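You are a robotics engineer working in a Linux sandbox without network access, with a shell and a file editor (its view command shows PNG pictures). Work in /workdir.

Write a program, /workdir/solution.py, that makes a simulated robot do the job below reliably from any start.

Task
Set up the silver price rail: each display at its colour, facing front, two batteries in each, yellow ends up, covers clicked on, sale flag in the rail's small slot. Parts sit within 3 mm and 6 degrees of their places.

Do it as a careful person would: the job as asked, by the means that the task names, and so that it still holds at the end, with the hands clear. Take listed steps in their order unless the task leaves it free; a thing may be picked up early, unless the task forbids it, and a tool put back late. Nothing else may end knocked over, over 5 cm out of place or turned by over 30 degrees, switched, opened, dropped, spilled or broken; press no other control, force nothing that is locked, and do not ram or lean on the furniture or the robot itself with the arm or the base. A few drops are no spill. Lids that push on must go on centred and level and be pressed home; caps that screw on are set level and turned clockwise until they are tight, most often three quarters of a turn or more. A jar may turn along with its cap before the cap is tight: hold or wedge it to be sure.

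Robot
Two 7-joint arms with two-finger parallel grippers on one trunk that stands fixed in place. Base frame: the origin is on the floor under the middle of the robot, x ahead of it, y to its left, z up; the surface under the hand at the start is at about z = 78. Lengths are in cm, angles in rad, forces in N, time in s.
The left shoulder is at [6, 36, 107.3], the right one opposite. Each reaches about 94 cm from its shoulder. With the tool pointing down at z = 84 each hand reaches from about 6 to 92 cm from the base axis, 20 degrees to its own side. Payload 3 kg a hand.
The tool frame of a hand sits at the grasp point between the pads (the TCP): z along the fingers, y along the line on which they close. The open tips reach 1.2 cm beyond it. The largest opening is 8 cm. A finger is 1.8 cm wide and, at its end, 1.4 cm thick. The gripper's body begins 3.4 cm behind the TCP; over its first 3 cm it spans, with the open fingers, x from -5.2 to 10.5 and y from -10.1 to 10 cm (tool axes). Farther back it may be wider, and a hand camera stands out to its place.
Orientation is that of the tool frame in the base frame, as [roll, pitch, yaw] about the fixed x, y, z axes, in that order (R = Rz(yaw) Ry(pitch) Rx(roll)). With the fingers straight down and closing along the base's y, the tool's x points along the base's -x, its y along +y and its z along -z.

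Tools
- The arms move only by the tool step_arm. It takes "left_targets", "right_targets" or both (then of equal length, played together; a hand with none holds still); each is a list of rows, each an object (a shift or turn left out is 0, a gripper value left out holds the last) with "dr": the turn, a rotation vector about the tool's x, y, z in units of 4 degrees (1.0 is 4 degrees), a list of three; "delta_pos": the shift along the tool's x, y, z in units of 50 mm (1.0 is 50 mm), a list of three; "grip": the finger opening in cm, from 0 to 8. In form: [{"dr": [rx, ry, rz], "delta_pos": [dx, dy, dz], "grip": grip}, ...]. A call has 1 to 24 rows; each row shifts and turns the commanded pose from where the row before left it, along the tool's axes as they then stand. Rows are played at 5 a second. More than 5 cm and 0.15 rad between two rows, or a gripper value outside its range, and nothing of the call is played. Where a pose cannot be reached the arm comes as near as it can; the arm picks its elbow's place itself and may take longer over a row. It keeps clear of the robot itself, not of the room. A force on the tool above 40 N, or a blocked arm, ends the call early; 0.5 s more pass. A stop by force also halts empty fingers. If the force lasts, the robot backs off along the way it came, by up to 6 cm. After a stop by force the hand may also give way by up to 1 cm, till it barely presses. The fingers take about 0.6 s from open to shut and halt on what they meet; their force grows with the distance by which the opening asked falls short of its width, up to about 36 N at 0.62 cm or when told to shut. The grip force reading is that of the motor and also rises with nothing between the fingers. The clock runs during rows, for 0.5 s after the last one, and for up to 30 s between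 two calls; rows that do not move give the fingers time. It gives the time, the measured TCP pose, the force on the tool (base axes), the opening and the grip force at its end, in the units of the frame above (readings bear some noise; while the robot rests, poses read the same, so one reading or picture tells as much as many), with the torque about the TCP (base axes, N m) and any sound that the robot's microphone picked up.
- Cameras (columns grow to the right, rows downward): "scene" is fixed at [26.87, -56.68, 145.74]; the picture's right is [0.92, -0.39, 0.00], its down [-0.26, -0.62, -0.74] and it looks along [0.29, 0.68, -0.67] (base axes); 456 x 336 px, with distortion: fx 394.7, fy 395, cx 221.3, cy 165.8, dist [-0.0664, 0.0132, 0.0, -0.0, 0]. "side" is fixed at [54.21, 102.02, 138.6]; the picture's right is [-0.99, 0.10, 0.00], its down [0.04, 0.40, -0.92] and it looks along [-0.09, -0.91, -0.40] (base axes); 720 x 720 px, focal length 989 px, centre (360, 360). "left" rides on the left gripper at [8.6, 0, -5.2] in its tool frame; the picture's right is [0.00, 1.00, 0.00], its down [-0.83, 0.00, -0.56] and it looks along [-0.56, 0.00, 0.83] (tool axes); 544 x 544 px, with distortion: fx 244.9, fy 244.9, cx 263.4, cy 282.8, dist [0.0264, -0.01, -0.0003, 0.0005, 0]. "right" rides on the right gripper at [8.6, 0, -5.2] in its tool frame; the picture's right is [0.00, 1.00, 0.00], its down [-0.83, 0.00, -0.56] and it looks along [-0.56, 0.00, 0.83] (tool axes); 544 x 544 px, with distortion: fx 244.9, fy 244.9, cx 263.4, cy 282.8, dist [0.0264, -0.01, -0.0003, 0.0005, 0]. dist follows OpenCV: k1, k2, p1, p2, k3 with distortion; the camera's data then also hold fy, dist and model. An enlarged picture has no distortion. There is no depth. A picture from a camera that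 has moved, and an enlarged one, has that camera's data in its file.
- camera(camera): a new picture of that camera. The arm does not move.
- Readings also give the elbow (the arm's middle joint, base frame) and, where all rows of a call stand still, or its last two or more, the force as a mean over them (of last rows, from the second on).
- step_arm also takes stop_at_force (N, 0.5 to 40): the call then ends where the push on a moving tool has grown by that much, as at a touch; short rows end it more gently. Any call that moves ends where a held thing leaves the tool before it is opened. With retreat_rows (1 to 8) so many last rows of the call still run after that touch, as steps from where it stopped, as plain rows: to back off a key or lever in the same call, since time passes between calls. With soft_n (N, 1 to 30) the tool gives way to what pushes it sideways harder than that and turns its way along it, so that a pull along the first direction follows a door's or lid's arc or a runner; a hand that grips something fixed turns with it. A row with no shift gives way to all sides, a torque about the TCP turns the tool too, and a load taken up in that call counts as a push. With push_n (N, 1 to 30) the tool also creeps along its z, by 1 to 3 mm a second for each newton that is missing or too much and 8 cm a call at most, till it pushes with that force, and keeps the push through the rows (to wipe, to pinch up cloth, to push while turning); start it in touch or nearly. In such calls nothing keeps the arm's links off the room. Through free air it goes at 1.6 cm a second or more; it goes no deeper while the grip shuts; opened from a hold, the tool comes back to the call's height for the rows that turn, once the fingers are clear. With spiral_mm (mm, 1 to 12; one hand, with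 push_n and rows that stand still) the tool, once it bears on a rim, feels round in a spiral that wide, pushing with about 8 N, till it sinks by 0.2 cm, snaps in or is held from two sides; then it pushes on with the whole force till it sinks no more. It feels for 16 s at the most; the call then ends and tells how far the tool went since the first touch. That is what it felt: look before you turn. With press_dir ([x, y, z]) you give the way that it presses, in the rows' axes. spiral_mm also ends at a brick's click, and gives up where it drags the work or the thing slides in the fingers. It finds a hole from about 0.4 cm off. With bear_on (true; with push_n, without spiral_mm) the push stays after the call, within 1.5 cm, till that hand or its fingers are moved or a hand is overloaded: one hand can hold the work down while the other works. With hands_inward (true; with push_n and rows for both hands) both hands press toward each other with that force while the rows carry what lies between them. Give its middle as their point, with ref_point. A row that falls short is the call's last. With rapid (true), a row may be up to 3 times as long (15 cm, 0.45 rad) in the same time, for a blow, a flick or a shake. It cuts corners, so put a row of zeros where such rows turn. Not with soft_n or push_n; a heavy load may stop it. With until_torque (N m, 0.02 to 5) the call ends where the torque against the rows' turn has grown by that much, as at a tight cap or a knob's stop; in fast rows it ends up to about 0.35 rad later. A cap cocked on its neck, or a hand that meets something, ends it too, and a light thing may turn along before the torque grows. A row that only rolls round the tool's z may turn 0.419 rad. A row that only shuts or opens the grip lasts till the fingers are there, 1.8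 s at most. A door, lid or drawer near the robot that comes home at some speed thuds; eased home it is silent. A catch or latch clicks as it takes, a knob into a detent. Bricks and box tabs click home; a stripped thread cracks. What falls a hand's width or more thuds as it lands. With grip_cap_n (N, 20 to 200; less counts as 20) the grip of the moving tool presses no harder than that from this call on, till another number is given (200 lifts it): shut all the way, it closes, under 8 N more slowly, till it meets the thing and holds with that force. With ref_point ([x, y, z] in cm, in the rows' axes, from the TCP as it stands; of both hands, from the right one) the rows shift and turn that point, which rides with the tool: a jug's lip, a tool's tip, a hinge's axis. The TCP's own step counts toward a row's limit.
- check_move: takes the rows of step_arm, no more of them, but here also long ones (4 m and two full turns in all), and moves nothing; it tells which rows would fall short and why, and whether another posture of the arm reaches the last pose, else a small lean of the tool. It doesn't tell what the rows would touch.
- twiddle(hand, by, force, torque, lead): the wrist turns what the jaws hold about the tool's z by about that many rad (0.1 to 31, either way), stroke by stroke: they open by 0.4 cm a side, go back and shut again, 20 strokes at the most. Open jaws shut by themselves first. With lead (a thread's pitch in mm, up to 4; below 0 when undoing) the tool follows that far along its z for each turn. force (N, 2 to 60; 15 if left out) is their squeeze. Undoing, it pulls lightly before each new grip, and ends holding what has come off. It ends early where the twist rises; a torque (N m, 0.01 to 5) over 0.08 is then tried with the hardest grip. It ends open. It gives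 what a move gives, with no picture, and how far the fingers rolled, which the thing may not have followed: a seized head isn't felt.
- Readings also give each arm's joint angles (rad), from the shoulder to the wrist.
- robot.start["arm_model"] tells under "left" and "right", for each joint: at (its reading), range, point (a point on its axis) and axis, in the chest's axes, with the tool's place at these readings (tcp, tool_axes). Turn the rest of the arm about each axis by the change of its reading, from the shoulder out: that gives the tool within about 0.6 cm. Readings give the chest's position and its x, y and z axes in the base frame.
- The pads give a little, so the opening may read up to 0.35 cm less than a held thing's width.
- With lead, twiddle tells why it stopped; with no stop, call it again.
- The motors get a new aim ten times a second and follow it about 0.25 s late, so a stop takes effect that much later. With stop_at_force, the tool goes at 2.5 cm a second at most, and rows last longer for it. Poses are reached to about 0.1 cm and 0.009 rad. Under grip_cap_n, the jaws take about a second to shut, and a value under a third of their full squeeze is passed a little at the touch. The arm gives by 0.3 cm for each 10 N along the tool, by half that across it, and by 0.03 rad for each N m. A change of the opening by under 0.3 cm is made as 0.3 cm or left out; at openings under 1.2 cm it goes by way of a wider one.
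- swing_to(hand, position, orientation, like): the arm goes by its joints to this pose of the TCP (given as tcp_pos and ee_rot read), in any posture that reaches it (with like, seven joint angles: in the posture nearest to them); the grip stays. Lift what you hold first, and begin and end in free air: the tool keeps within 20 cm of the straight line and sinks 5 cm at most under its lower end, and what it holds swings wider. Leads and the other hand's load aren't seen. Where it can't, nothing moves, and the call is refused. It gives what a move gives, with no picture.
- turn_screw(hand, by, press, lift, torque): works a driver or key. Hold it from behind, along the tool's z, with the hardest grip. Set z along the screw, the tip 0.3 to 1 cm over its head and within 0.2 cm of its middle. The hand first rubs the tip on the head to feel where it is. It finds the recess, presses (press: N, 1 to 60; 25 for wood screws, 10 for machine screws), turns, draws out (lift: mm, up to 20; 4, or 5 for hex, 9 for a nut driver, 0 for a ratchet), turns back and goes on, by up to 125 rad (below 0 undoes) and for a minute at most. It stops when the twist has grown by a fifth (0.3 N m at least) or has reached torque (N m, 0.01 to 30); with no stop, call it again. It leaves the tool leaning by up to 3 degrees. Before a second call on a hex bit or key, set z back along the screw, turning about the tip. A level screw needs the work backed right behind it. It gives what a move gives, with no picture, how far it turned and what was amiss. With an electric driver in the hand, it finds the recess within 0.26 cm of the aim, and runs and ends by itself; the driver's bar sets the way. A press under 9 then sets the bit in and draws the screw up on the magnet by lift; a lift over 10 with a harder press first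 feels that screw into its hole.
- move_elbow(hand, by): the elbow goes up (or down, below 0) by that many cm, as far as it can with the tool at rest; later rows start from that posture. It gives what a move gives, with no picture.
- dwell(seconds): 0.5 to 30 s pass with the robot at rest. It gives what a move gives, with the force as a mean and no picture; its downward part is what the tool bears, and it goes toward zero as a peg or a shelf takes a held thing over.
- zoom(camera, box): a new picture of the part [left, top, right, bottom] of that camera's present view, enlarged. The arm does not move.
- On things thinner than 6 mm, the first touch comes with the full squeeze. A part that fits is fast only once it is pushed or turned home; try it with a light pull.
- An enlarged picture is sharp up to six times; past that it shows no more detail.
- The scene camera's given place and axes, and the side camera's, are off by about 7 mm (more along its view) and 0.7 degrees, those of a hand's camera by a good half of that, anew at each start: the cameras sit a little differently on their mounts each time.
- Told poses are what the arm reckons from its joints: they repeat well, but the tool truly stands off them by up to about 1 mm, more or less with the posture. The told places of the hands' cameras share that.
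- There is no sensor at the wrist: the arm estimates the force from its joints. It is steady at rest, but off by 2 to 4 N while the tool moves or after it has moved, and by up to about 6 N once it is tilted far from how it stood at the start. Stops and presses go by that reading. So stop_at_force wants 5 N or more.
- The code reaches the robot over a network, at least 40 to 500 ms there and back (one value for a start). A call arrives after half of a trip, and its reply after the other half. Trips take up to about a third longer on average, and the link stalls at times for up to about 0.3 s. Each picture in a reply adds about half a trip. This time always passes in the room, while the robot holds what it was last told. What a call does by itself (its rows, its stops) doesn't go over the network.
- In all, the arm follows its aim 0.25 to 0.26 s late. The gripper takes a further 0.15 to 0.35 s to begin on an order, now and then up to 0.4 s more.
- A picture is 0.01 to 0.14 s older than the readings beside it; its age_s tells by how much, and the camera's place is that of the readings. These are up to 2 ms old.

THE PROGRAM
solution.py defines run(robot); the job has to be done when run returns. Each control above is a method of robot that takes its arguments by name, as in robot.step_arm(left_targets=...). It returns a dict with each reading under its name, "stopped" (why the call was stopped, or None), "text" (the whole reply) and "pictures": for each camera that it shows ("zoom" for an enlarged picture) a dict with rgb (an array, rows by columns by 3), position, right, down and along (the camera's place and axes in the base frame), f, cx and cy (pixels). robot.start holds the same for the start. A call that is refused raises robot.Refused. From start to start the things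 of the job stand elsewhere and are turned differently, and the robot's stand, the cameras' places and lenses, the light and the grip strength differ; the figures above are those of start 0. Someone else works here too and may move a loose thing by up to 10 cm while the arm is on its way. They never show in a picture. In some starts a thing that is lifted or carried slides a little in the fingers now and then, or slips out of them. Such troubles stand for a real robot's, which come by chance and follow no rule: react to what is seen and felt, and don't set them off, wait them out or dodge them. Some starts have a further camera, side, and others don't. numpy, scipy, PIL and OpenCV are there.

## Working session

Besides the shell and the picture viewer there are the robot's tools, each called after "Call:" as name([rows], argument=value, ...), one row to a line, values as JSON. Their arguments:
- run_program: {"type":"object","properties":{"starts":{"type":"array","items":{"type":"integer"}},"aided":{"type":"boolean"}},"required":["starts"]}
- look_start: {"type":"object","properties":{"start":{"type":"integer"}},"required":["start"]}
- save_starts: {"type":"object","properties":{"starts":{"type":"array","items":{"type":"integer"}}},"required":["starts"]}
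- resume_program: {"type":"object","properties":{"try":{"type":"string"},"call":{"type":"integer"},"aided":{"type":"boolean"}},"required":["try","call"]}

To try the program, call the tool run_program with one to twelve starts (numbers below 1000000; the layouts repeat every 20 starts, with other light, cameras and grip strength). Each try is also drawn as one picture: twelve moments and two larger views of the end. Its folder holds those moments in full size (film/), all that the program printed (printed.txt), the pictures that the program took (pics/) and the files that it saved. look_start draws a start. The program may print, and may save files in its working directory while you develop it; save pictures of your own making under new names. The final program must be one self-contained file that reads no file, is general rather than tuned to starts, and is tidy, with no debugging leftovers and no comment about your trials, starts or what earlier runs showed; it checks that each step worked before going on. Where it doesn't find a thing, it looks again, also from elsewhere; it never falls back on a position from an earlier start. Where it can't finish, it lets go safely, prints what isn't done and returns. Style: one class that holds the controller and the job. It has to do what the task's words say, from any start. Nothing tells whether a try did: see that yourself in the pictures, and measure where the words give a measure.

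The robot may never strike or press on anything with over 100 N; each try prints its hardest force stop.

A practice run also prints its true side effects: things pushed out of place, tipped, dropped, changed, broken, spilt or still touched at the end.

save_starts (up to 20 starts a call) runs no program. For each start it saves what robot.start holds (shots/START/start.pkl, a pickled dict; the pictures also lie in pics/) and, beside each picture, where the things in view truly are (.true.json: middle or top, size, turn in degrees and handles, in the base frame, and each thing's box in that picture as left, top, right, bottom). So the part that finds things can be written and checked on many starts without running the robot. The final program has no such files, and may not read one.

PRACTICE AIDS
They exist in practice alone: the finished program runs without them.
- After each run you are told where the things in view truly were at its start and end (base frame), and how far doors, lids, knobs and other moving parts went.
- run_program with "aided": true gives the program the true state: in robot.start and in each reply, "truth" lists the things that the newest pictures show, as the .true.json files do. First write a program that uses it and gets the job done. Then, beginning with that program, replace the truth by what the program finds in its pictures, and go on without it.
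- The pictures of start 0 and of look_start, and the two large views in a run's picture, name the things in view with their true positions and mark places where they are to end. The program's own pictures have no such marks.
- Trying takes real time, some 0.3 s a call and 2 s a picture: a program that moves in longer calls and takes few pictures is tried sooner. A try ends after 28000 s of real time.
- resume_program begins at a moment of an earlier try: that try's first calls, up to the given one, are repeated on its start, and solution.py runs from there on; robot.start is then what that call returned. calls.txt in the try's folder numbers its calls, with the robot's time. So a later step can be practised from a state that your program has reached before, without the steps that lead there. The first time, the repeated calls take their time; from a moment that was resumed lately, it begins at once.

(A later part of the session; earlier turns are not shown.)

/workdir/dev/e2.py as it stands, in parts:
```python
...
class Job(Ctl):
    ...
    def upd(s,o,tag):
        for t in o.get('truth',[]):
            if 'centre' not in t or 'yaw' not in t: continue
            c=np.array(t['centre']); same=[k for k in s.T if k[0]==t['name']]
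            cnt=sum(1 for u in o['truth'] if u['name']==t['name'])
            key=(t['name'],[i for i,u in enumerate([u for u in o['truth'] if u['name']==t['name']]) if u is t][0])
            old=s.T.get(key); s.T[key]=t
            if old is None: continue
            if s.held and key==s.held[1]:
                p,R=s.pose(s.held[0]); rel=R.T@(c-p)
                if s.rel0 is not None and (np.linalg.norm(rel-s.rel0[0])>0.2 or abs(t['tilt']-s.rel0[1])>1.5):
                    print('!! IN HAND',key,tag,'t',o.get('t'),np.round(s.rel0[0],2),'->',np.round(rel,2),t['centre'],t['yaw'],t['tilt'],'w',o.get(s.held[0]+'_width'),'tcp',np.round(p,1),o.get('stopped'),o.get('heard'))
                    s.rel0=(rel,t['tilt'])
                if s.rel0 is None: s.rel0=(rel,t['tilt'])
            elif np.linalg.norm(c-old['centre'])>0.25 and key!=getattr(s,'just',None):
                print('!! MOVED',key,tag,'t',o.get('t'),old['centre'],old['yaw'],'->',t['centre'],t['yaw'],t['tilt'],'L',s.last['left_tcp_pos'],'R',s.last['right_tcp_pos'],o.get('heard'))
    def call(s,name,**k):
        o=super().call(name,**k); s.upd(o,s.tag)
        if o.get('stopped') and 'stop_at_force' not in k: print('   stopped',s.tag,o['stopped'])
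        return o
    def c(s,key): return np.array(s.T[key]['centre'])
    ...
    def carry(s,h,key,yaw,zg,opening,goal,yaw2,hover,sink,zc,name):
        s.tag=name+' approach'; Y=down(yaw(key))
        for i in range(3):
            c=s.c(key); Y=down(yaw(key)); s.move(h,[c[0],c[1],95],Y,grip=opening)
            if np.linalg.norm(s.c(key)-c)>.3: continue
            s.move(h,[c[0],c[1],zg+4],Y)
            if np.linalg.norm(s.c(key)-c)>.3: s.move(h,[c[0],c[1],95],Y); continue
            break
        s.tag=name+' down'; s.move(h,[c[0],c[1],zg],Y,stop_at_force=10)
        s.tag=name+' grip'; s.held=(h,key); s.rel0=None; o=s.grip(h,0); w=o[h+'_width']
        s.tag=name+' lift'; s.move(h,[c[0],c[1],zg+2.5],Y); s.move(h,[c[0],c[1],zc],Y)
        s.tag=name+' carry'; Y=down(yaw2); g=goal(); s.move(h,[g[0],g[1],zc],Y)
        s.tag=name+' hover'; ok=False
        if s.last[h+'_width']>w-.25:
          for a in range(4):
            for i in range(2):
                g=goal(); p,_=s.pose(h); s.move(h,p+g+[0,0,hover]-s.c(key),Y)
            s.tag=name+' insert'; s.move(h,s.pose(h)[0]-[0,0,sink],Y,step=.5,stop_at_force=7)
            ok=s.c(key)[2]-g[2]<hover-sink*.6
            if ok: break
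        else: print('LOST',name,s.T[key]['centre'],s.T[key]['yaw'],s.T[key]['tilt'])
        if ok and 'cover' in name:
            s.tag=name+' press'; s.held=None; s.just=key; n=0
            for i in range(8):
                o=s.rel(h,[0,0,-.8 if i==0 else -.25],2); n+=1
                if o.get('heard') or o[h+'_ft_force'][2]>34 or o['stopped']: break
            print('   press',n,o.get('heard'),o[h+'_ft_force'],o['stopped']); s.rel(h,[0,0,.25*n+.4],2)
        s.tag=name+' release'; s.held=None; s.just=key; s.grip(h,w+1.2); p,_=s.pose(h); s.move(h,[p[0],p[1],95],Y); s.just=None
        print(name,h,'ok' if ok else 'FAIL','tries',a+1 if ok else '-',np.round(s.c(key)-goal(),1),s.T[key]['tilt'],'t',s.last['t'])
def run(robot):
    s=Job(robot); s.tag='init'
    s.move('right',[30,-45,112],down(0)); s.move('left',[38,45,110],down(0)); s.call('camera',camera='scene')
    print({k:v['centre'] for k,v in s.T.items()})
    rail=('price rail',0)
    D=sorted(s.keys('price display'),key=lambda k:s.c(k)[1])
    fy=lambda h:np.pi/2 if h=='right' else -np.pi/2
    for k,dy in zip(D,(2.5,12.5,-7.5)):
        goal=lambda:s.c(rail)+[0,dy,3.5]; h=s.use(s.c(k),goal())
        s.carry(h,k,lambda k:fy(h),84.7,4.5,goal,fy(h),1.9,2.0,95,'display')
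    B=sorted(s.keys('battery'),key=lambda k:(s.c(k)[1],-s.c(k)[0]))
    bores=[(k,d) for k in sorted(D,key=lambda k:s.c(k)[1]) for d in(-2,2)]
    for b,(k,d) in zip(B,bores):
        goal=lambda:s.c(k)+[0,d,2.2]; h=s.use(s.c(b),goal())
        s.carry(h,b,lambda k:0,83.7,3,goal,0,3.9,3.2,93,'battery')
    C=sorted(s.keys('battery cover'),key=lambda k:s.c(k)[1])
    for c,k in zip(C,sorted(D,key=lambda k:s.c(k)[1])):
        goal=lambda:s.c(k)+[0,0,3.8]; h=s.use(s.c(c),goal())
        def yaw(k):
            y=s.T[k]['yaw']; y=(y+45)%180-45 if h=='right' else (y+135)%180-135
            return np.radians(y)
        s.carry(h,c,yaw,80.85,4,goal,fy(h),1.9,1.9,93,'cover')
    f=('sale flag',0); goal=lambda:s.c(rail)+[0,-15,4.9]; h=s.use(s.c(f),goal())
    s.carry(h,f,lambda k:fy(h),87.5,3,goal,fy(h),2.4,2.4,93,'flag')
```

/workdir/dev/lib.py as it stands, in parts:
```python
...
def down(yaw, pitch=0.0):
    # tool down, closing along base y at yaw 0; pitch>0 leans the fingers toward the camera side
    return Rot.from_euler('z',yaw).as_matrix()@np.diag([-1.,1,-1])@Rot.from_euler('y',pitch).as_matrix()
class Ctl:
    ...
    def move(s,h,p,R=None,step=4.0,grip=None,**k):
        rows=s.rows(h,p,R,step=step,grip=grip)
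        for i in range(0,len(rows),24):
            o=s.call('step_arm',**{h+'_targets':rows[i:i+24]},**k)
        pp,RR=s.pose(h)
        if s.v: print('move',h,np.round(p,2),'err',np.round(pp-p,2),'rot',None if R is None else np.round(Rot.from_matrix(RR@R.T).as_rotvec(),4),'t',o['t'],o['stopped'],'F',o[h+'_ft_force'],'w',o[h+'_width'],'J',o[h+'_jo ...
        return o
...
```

Call:
run_program(starts=[0,1,2,3], aided=true)

```text
start 0: the program ran to its end; ended at 283 s after 178 calls; force stops 0; side effects: none; picture: runs/015_start0/film.png
truly, at the start (base frame, cm): price display middle [53.5, 4.1, 82.0], turned -90.0 degrees; battery middle [53.0, -16.0, 81.9], turned -90.0 degrees; battery middle [53.0, -20.5, 81.9], turned -90.0 degrees; price display middle [53.5, -7.3, 82.0], turned -90.0 degrees; battery middle [53.0, -25.0, 81.9], turned -90.0 degrees; battery middle [48.0, -16.0, 81.9], turned -90.0 degrees; price display middle [53.5, 15.5, 82.0], turned -90.0 degrees; battery middle [48.0, -20.5, 81.9], turned -90.0 degrees; battery middle [48.0, -25.0, 81.9], turned -90.0 degrees; sale flag middle [61.8, -23.5, 83.6], turned -90.0 degrees; battery cover middle [47.5, 4.1, 80.4], turned -90.0 degrees; battery cover middle [46.1, -10.5, 80.4], turned 142.0 degrees; battery cover middle [47.5, 15.5, 80.4], turned -90.0 degrees; delivery note middle [74.4, -20.0, 78.0], turned -95.0 degrees; parts board middle [55.2, -3.5, 79.6], turned -90.0 degrees; crumpled paper middle [73.1, -5.6, 79.6]
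truly, at the end (base frame, cm): price display middle [62.5, 13.5, 84.4], turned -90.0 degrees; battery middle [62.5, 11.5, 86.6], turned -90.0 degrees; battery middle [62.5, 1.6, 86.6], turned -90.0 degrees; price display middle [62.5, 3.5, 84.4], turned -90.0 degrees; battery middle [62.5, -8.4, 86.6], turned -90.0 degrees; battery middle [62.4, 15.6, 86.6], turned -90.0 degrees; price display middle [62.4, -6.5, 84.4], turned -90.0 degrees; battery middle [62.6, 5.5, 86.6], turned -90.0 degrees; battery middle [62.4, -4.4, 86.6], turned -90.0 degrees; sale flag middle [62.5, -14.0, 85.8], turned -90.0 degrees; battery cover middle [62.5, 3.5, 88.2], turned -90.0 degrees; battery cover middle [62.4, -6.5, 88.2], turned 90.0 degrees; battery cover middle [62.5, 13.5, 88.2], turned -90.0 degrees; parts board middle [55.2, -3.5, 79.6], turned -90.0 degrees; price rail middle [62.5, 1.0, 80.9], turned -90.0 degrees; crumpled paper middle [73.1, -5.6, 79.6]
truly, parts that move: right bench drawer slides from 0 (shut) to 380 (open) mm: 0 at the start, 0 to 0 on the way, 0 at the end
{('price display', 0): [53.5, 4.1, 82.0], ('battery', 0): [53.0, -16.0, 81.9], ('battery', 1): [53.0, -20.5, 81.9], ('price display', 1): [53.5, -7.3, 82.0], ('battery', 2): [53.0, -25.0, 81.9], ('battery', 3): [48.0, -16.0, 81.9], ('price display', 2): [53.5, 15.5, 82.0], ('battery', 4): [48.0, -20.5, 81.9], ('battery', 5): [48.0, -25.0, 81.9], ('sale flag', 0): [61.8, -23.5, 83.6], ('battery cover', 0): [47.5, 4.1, 80.4], ('battery cover', 1): [46.1, -10.5, 80.4], ('battery cover', 2): [47.5, 15.5, 80.4], ('delivery note', 0): [74.4, -20.0, 78.0], ('parts board', 0): [55.2, -3.5, 79.6], ('price rail', 0): [62.5, 1.0, 80.9], ('sample cup', 0): [79.0, 15.5, 80.9]}
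display left ok tries 1 [0. 0. 0.] 0 t 28.2
display left ok tries 1 [0. 0. 0.] 0 t 45.2
display left ok tries 1 [0. 0. 0.] 0 t 63.0
battery right ok tries 1 [ 0.  0. -0.] 0 t 86.8
battery right ok tries 1 [ 0.  0. -0.] 0 t 106.2
battery right ok tries 1 [-0.1  0.  -0. ] 0 t 126.8
battery right ok tries 1 [ 0.  0. -0.] 0 t 145.1
battery right ok tries 1 [-0.1  0.1 -0. ] 0 t 163.1
battery left ok tries 1 [-0.1  0.1 -0. ] 0 t 190.2
   press 2 snap [-3.3, 1.1, 16.1] None
cover left ok tries 1 [0. 0. 0.] 0 t 212.5
   press 3 snap [-5.4, 2.9, 21.7] None
cover left ok tries 1 [0. 0. 0.] 0 t 236.3
   press 3 snap [-3.9, 3.3, 25.2] None
cover left ok tries 1 [0. 0. 0.] 0 t 258.7
!! IN HAND ('sale flag', 0) flag lift t 274.8 [-0.03 -0.06  3.83] -> [-0.04 -0.05  3.77] [61.7, -23.4, 89.3] -90.0 0 w 0.4 tcp [ 61.6 -23.5  93.1] None None
flag right ok tries 1 [ 0.  0. -0.] 0 t 282.6

start 1: the program ran to its end; ended at 237 s after 173 calls; force stops 0; side effects: none; picture: runs/015_start1/film.png
truly, at the start (base frame, cm): price display middle [53.5, 19.1, 82.0], turned -90.0 degrees; battery middle [53.0, -1.0, 81.9], turned -90.0 degrees; battery middle [53.0, -5.5, 81.9], turned -90.0 degrees; price display middle [53.5, 7.7, 82.0], turned -90.0 degrees; battery middle [53.0, -10.0, 81.9], turned -90.0 degrees; battery middle [48.0, -1.0, 81.9], turned -90.0 degrees; price display middle [53.5, 30.5, 82.0], turned -90.0 degrees; battery middle [48.0, -5.5, 81.9], turned -90.0 degrees; battery middle [48.0, -10.0, 81.9], turned -90.0 degrees; sale flag middle [61.8, -8.5, 83.6], turned -90.0 degrees; battery cover middle [47.5, 19.1, 80.4], turned -90.0 degrees; battery cover middle [47.5, 7.7, 80.4], turned -90.0 degrees; battery cover middle [46.0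, 33.1, 80.4], turned 112.0 degrees; spray bottle trigger middle [89.8, 17.1, 100.5], turned to -0.0 degrees (shut 0.0, open 20.0); delivery note middle [74.4, -5.0, 78.0], turned -95.0 degrees; crumpled paper middle [73.1, 9.5, 79.6]
truly, at the end (base frame, cm): price display middle [62.5, 28.6, 84.4], turned -90.0 degrees; battery middle [62.5, 26.6, 86.6], turned -91.0 degrees; battery middle [62.5, 16.6, 86.6], turned -89.0 degrees; price display middle [62.5, 18.6, 84.4], turned -90.0 degrees; battery middle [62.6, 6.5, 86.6], turned -90.0 degrees; battery middle [62.4, 30.6, 86.6], turned -90.0 degrees; price display middle [62.5, 8.5, 84.4], turned -90.0 degrees; battery middle [62.5, 20.5, 86.6], turned -90.0 degrees; battery middle [62.5, 10.5, 86.6], turned -90.0 degrees; sale flag middle [62.5, 1.0, 85.8], turned -90.0 degrees; battery cover middle [62.5, 18.6, 88.2], turned -90.0 degrees; battery cover middle [62.5, 8.5, 88.2], turned -90.0 degrees; battery cover middle [62.5, 28.6, 88.2], turned 90.0 degrees; parts board middle [55.2, 11.5, 79.6], turned -90.0 degrees; price rail middle [62.5, 16.0, 80.9], turned -90.0 degrees; crumpled paper middle [73.1, 9.5, 79.6]
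truly, parts that move: spray bottle trigger turns from 0 (shut) to 20 (open) degrees: -0 at the start, -0 to -0 on the way, -0 at the end; right bench drawer slides from 0 (shut) to 380 (open) mm: 0 at the start, 0 to 0 on the way, 0 at the end
{('price display', 0): [53.5, 19.1, 82.0], ('battery', 0): [53.0, -1.0, 81.9], ('battery', 1): [53.0, -5.5, 81.9], ('price display', 1): [53.5, 7.7, 82.0], ('battery', 2): [53.0, -10.0, 81.9], ('battery', 3): [48.0, -1.0, 81.9], ('price display', 2): [53.5, 30.5, 82.0], ('battery', 4): [48.0, -5.5, 81.9], ('battery', 5): [48.0, -10.0, 81.9], ('sale flag', 0): [61.8, -8.5, 83.6], ('battery cover', 0): [47.5, 19.1, 80.4], ('battery cover', 1): [47.5, 7.7, 80.4], ('battery cover', 2): [46.0, 33.1, 80.4], ('delivery note', 0): [74.4, -5.0, 78.0], ('price rail', 0): [62.5, 16.0, 80.9], ('parts board', 0): [55.3, 11.5, 79.6]}
display left ok tries 2 [0. 0. 0.] 0 t 27.9
display left ok tries 1 [0. 0. 0.] 0 t 43.6
display left ok tries 1 [0. 0. 0.] 0 t 60.5
battery left ok tries 1 [ 0.  0. -0.] 0 t 79.0
battery left ok tries 1 [ 0.1  0.  -0. ] 0 t 95.7
battery left ok tries 1 [ 0.  0. -0.] 0 t 111.6
battery left ok tries 1 [ 0.  -0.1 -0. ] 0 t 129.0
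battery left ok tries 1 [ 0.  0. -0.] 0 t 145.4
battery left ok tries 1 [-0.1  0.  -0. ] 0 t 162.6
   press 1 snap [-3.1, 1.3, 14.2] None
cover left ok tries 1 [0. 0. 0.] 0 t 182.1
   press 3 snap [-4.7, 1.2, 21.6] None
cover left ok tries 1 [0. 0. 0.] 0 t 202.1
   press 2 snap [-4.8, -0.5, 19.4] None
cover left ok tries 1 [0. 0. 0.] 0 t 221.3
!! IN HAND ('sale flag', 0) flag lift t 230.3 [-0.05  0.1   3.94] -> [-0.06  0.03  3.98] [61.7, -8.6, 89.0] -90.0 0 w 0.41 tcp [61.7 -8.5 93. ] None None
flag left ok tries 1 [ 0.  0. -0.] 0 t 237.2

start 2: the program ran to its end; ended at 231 s after 170 calls; force stops 0; side effects: none; picture: runs/015_start2/film.png
truly, at the start (base frame, cm): price display middle [43.5, 9.1, 82.0], turned -90.0 degrees; battery middle [43.0, -11.0, 81.9], turned -90.0 degrees; battery middle [43.0, -15.5, 81.9], turned -90.0 degrees; price display middle [43.5, -2.3, 82.0], turned -90.0 degrees; battery middle [43.0, -20.0, 81.9], turned -90.0 degrees; battery middle [38.0, -11.0, 81.9], turned -90.0 degrees; price display middle [43.5, 20.5, 82.0], turned -90.0 degrees; battery middle [38.0, -15.5, 81.9], turned -90.0 degrees; battery middle [38.0, -20.0, 81.9], turned -90.0 degrees; sale flag middle [51.8, -18.5, 83.6], turned -90.0 degrees; battery cover middle [35.8, 8.6, 80.4], turned -117.0 degrees; battery cover middle [37.5, -2.3, 80.4], turned -90.0 degrees; battery cover middle [37.8, 21.4, 80.4], turned -105.0 degrees; crumpled paper middle [63.1, -0.5, 79.6]; price rail middle [52.5, 6.0, 80.9], turned -90.0 degrees; parts board middle [45.3, 1.5, 79.6], turned -90.0 degrees
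truly, at the end (base frame, cm): price display middle [52.5, 18.5, 84.4], turned -90.0 degrees; battery middle [52.5, 16.4, 86.6], turned -90.0 degrees; battery middle [52.5, 6.4, 86.6], turned -90.0 degrees; price display middle [52.5, 8.5, 84.4], turned -90.0 degrees; battery middle [52.5, -3.5, 86.6], turned -67.0 degrees; battery middle [52.5, 20.5, 86.6], turned -77.0 degrees; price display middle [52.5, -1.5, 84.4], turned -90.0 degrees; battery middle [52.5, 10.5, 86.6], turned -90.0 degrees; battery middle [52.5, 0.5, 86.6], turned -90.0 degrees; sale flag middle [52.5, -9.0, 85.8], turned -90.0 degrees; battery cover middle [52.5, 8.5, 88.2], turned -90.0 degrees; battery cover middle [52.5, -1.5, 88.2], turned -90.0 degrees; battery cover middle [52.5, 18.5, 88.2], turned -90.0 degrees; parts board middle [45.2, 1.5, 79.6], turned -90.0 degrees; price rail middle [52.5, 6.0, 80.9], turned -90.0 degrees; crumpled paper middle [63.1, -0.5, 79.6]
truly, parts that move: spray bottle trigger turns from 0 (shut) to 20 (open) degrees: -0 at the start, -0 to -0 on the way, -0 at the end; right bench drawer slides from 0 (shut) to 380 (open) mm: 0 at the start, 0 to 0 on the way, 0 at the end
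{('price display', 0): [43.5, 9.1, 82.0], ('battery', 0): [43.0, -11.0, 81.9], ('battery', 1): [43.0, -15.5, 81.9], ('price display', 1): [43.5, -2.3, 82.0], ('battery', 2): [43.0, -20.0, 81.9], ('battery', 3): [38.0, -11.0, 81.9], ('price display', 2): [43.5, 20.5, 82.0], ('battery', 4): [38.0, -15.5, 81.9], ('battery', 5): [38.0, -20.0, 81.9], ('sale flag', 0): [51.8, -18.5, 83.6], ('battery cover', 0): [35.8, 8.6, 80.4], ('battery cover', 1): [37.5, -2.3, 80.4], ('battery cover', 2): [37.8, 21.4, 80.4], ('price rail', 0): [52.5, 6.0, 80.9], ('parts board', 0): [45.3, 1.5, 79.6], ('sample cup', 0): [69.0, 20.5, 80.9], ('tester cap', 0): [85.0, 20.5, 93.3]}
display left ok tries 1 [0. 0. 0.] 0 t 25.9
display left ok tries 1 [0. 0. 0.] 0 t 41.4
!! IN HAND ('price display', 2) display carry t 51.4 [-0.02 -0.04  2.71] -> [ 0.02 -0.06  2.93] [52.4, -1.5, 92.0] -90.0 0 w 2.12 tcp [52.4 -1.5 94.9] None None
display left ok tries 1 [0. 0. 0.] 0 t 56.9
battery left ok tries 1 [ 0.  0. -0.] 0 t 73.8
battery left ok tries 1 [ 0.  0. -0.] 0 t 90.1
battery left ok tries 1 [ 0.  0. -0.] 0 t 105.7
battery left ok tries 1 [ 0.  0. -0.] 0 t 122.1
battery left ok tries 1 [ 0.  -0.1 -0. ] 0 t 139.0
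battery left ok tries 1 [ 0.  0. -0.] 0 t 157.8
   press 1 snap [-5.6, 3.6, 16.9] None
cover left ok tries 1 [0. 0. 0.] 0 t 176.6
   press 2 snap [-4.6, 1.9, 21.3] None
cover left ok tries 1 [0. 0. 0.] 0 t 195.1
   press 3 snap [-8.0, 2.3, 27.4] None
cover left ok tries 1 [0. 0. 0.] 0 t 215.0
!! IN HAND ('sale flag', 0) flag insert t 229.0 [-0.02  0.12  3.89] -> [ 0.03 -0.06  3.98] [52.5, -9.0, 85.8] -90.0 0 w 0.4 tcp [52.6 -9.  89.8] None None
flag left ok tries 1 [ 0.  0. -0.] 0 t 231.3

start 3: the program crashed; ended at 6 s after 3 calls; force stops 0; side effects: none; picture: runs/015_start3/film.png
truly, at the start (base frame, cm): price display middle [48.5, 4.1, 82.0], turned -90.0 degrees; battery middle [48.0, -16.0, 81.9], turned -90.0 degrees; battery middle [48.0, -20.5, 81.9], turned -90.0 degrees; price display middle [48.5, -7.3, 82.0], turned -90.0 degrees; battery middle [48.0, -25.0, 81.9], turned -90.0 degrees; battery middle [43.0, -16.0, 81.9], turned -90.0 degrees; price display middle [48.5, 15.5, 82.0], turned -90.0 degrees; battery middle [43.0, -20.5, 81.9], turned -90.0 degrees; battery middle [43.0, -25.0, 81.9], turned -90.0 degrees; sale flag middle [56.8, -23.5, 83.6], turned -90.0 degrees; battery cover middle [44.1, 1.8, 80.4], turned 104.0 degrees; battery cover middle [44.2, -9.9, 80.4], turned 87.0 degrees; battery cover middle [42.5, 15.5, 80.4], turned -90.0 degrees; spray bottle trigger middle [84.8, 2.0, 100.5], turned to -0.0 degrees (shut 0.0, open 20.0); delivery note middle [69.4, -20.0, 78.0], turned -95.0 degrees; crumpled paper middle [68.1, -5.6, 79.6]
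truly, at the end (base frame, cm): price display middle [48.5, 4.1, 82.0], turned -90.0 degrees; battery middle [48.0, -16.0, 81.9], turned -90.0 degrees; battery middle [48.0, -20.5, 81.9], turned -90.0 degrees; price display middle [48.5, -7.3, 82.0], turned -90.0 degrees; battery middle [48.0, -25.0, 81.9], turned -90.0 degrees; battery middle [43.0, -16.0, 81.9], turned -90.0 degrees; price display middle [48.5, 15.5, 82.0], turned -90.0 degrees; battery middle [43.0, -20.5, 81.9], turned -90.0 degrees; battery middle [43.0, -25.0, 81.9], turned -90.0 degrees; sale flag middle [56.8, -23.5, 83.6], turned -90.0 degrees; battery cover middle [44.1, 1.8, 80.4], turned 104.0 degrees; battery cover middle [44.2, -9.9, 80.4], turned 87.0 degrees; battery cover middle [42.5, 15.5, 80.4], turned -90.0 degrees
truly, parts that move: spray bottle trigger turns from 0 (shut) to 20 (open) degrees: -0 at the start, -0 to -0 on the way, -0 at the end
{('price display', 0): [48.5, 4.1, 82.0], ('battery', 0): [48.0, -16.0, 81.9], ('battery', 1): [48.0, -20.5, 81.9], ('price display', 1): [48.5, -7.3, 82.0], ('battery', 2): [48.0, -25.0, 81.9], ('battery', 3): [43.0, -16.0, 81.9], ('price display', 2): [48.5, 15.5, 82.0], ('battery', 4): [43.0, -20.5, 81.9], ('battery', 5): [43.0, -25.0, 81.9], ('sale flag', 0): [56.8, -23.5, 83.6], ('battery cover', 0): [44.1, 1.8, 80.4], ('battery cover', 1): [44.2, -9.9, 80.4], ('battery cover', 2): [42.5, 15.5, 80.4], ('delivery note', 0): [69.4, -20.0, 78.0], ('sample cup', 0): [74.0, 15.5, 80.9], ('tester cap', 0): [90.0, 15.5, 93.3]}
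Traceback (most recent call last):
  File "solution.py", line 138, in run
    goal=lambda:s.c(rail)+[0,dy,3.5]; h=s.use(s.c(k),goal())
                                                     ~~~~^^
  File "solution.py", line 138, in <lambda>
    goal=lambda:s.c(rail)+[0,dy,3.5]; h=s.use(s.c(k),goal())
                ~~~^^^^^^
  File "solution.py", line 92, in c
    def c(s,key): return np.array(s.T[key]['centre'])
                                  ~~~^^^^^
KeyError: ('price rail', 0)
```

```bash
cd /workdir && python3 - <<'E'
s=open('dev/e2.py').read()
s=s.replace("""    s.move('right',[30,-45,112],down(0)); s.move('left',[38,45,110],down(0)); s.call('camera',camera='scene')
    print({k:v['centre'] for k,v in s.T.items()})
""","""    s.move('right',[38,-45,110],down(0)); b=s.c(('battery',0)); s.move('left',[b[0]+8,b[1]+13,118],down(0)); s.call('camera',camera='left')
""")
s=s.replace("""    print(name,h,'ok' if ok""","""    if not ok or a: print(name,h,'ok' if ok""")
s=s.replace("print('   press',n,o.get('heard'),o[h+'_ft_force'],o['stopped']);","print('press',o.get('heard'),o[h+'_ft_force'][2],end='; ');")
s=s.replace("abs(t['tilt']-s.rel0[1])>1.5","abs(t['tilt']-s.rel0[1])>(3.5 if 'flag' in tag else 1.5)")
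open('dev/e2.py','w').write(s)
E
cat dev/lib.py dev/e2.py > solution.py
```

```text
(no output)
```

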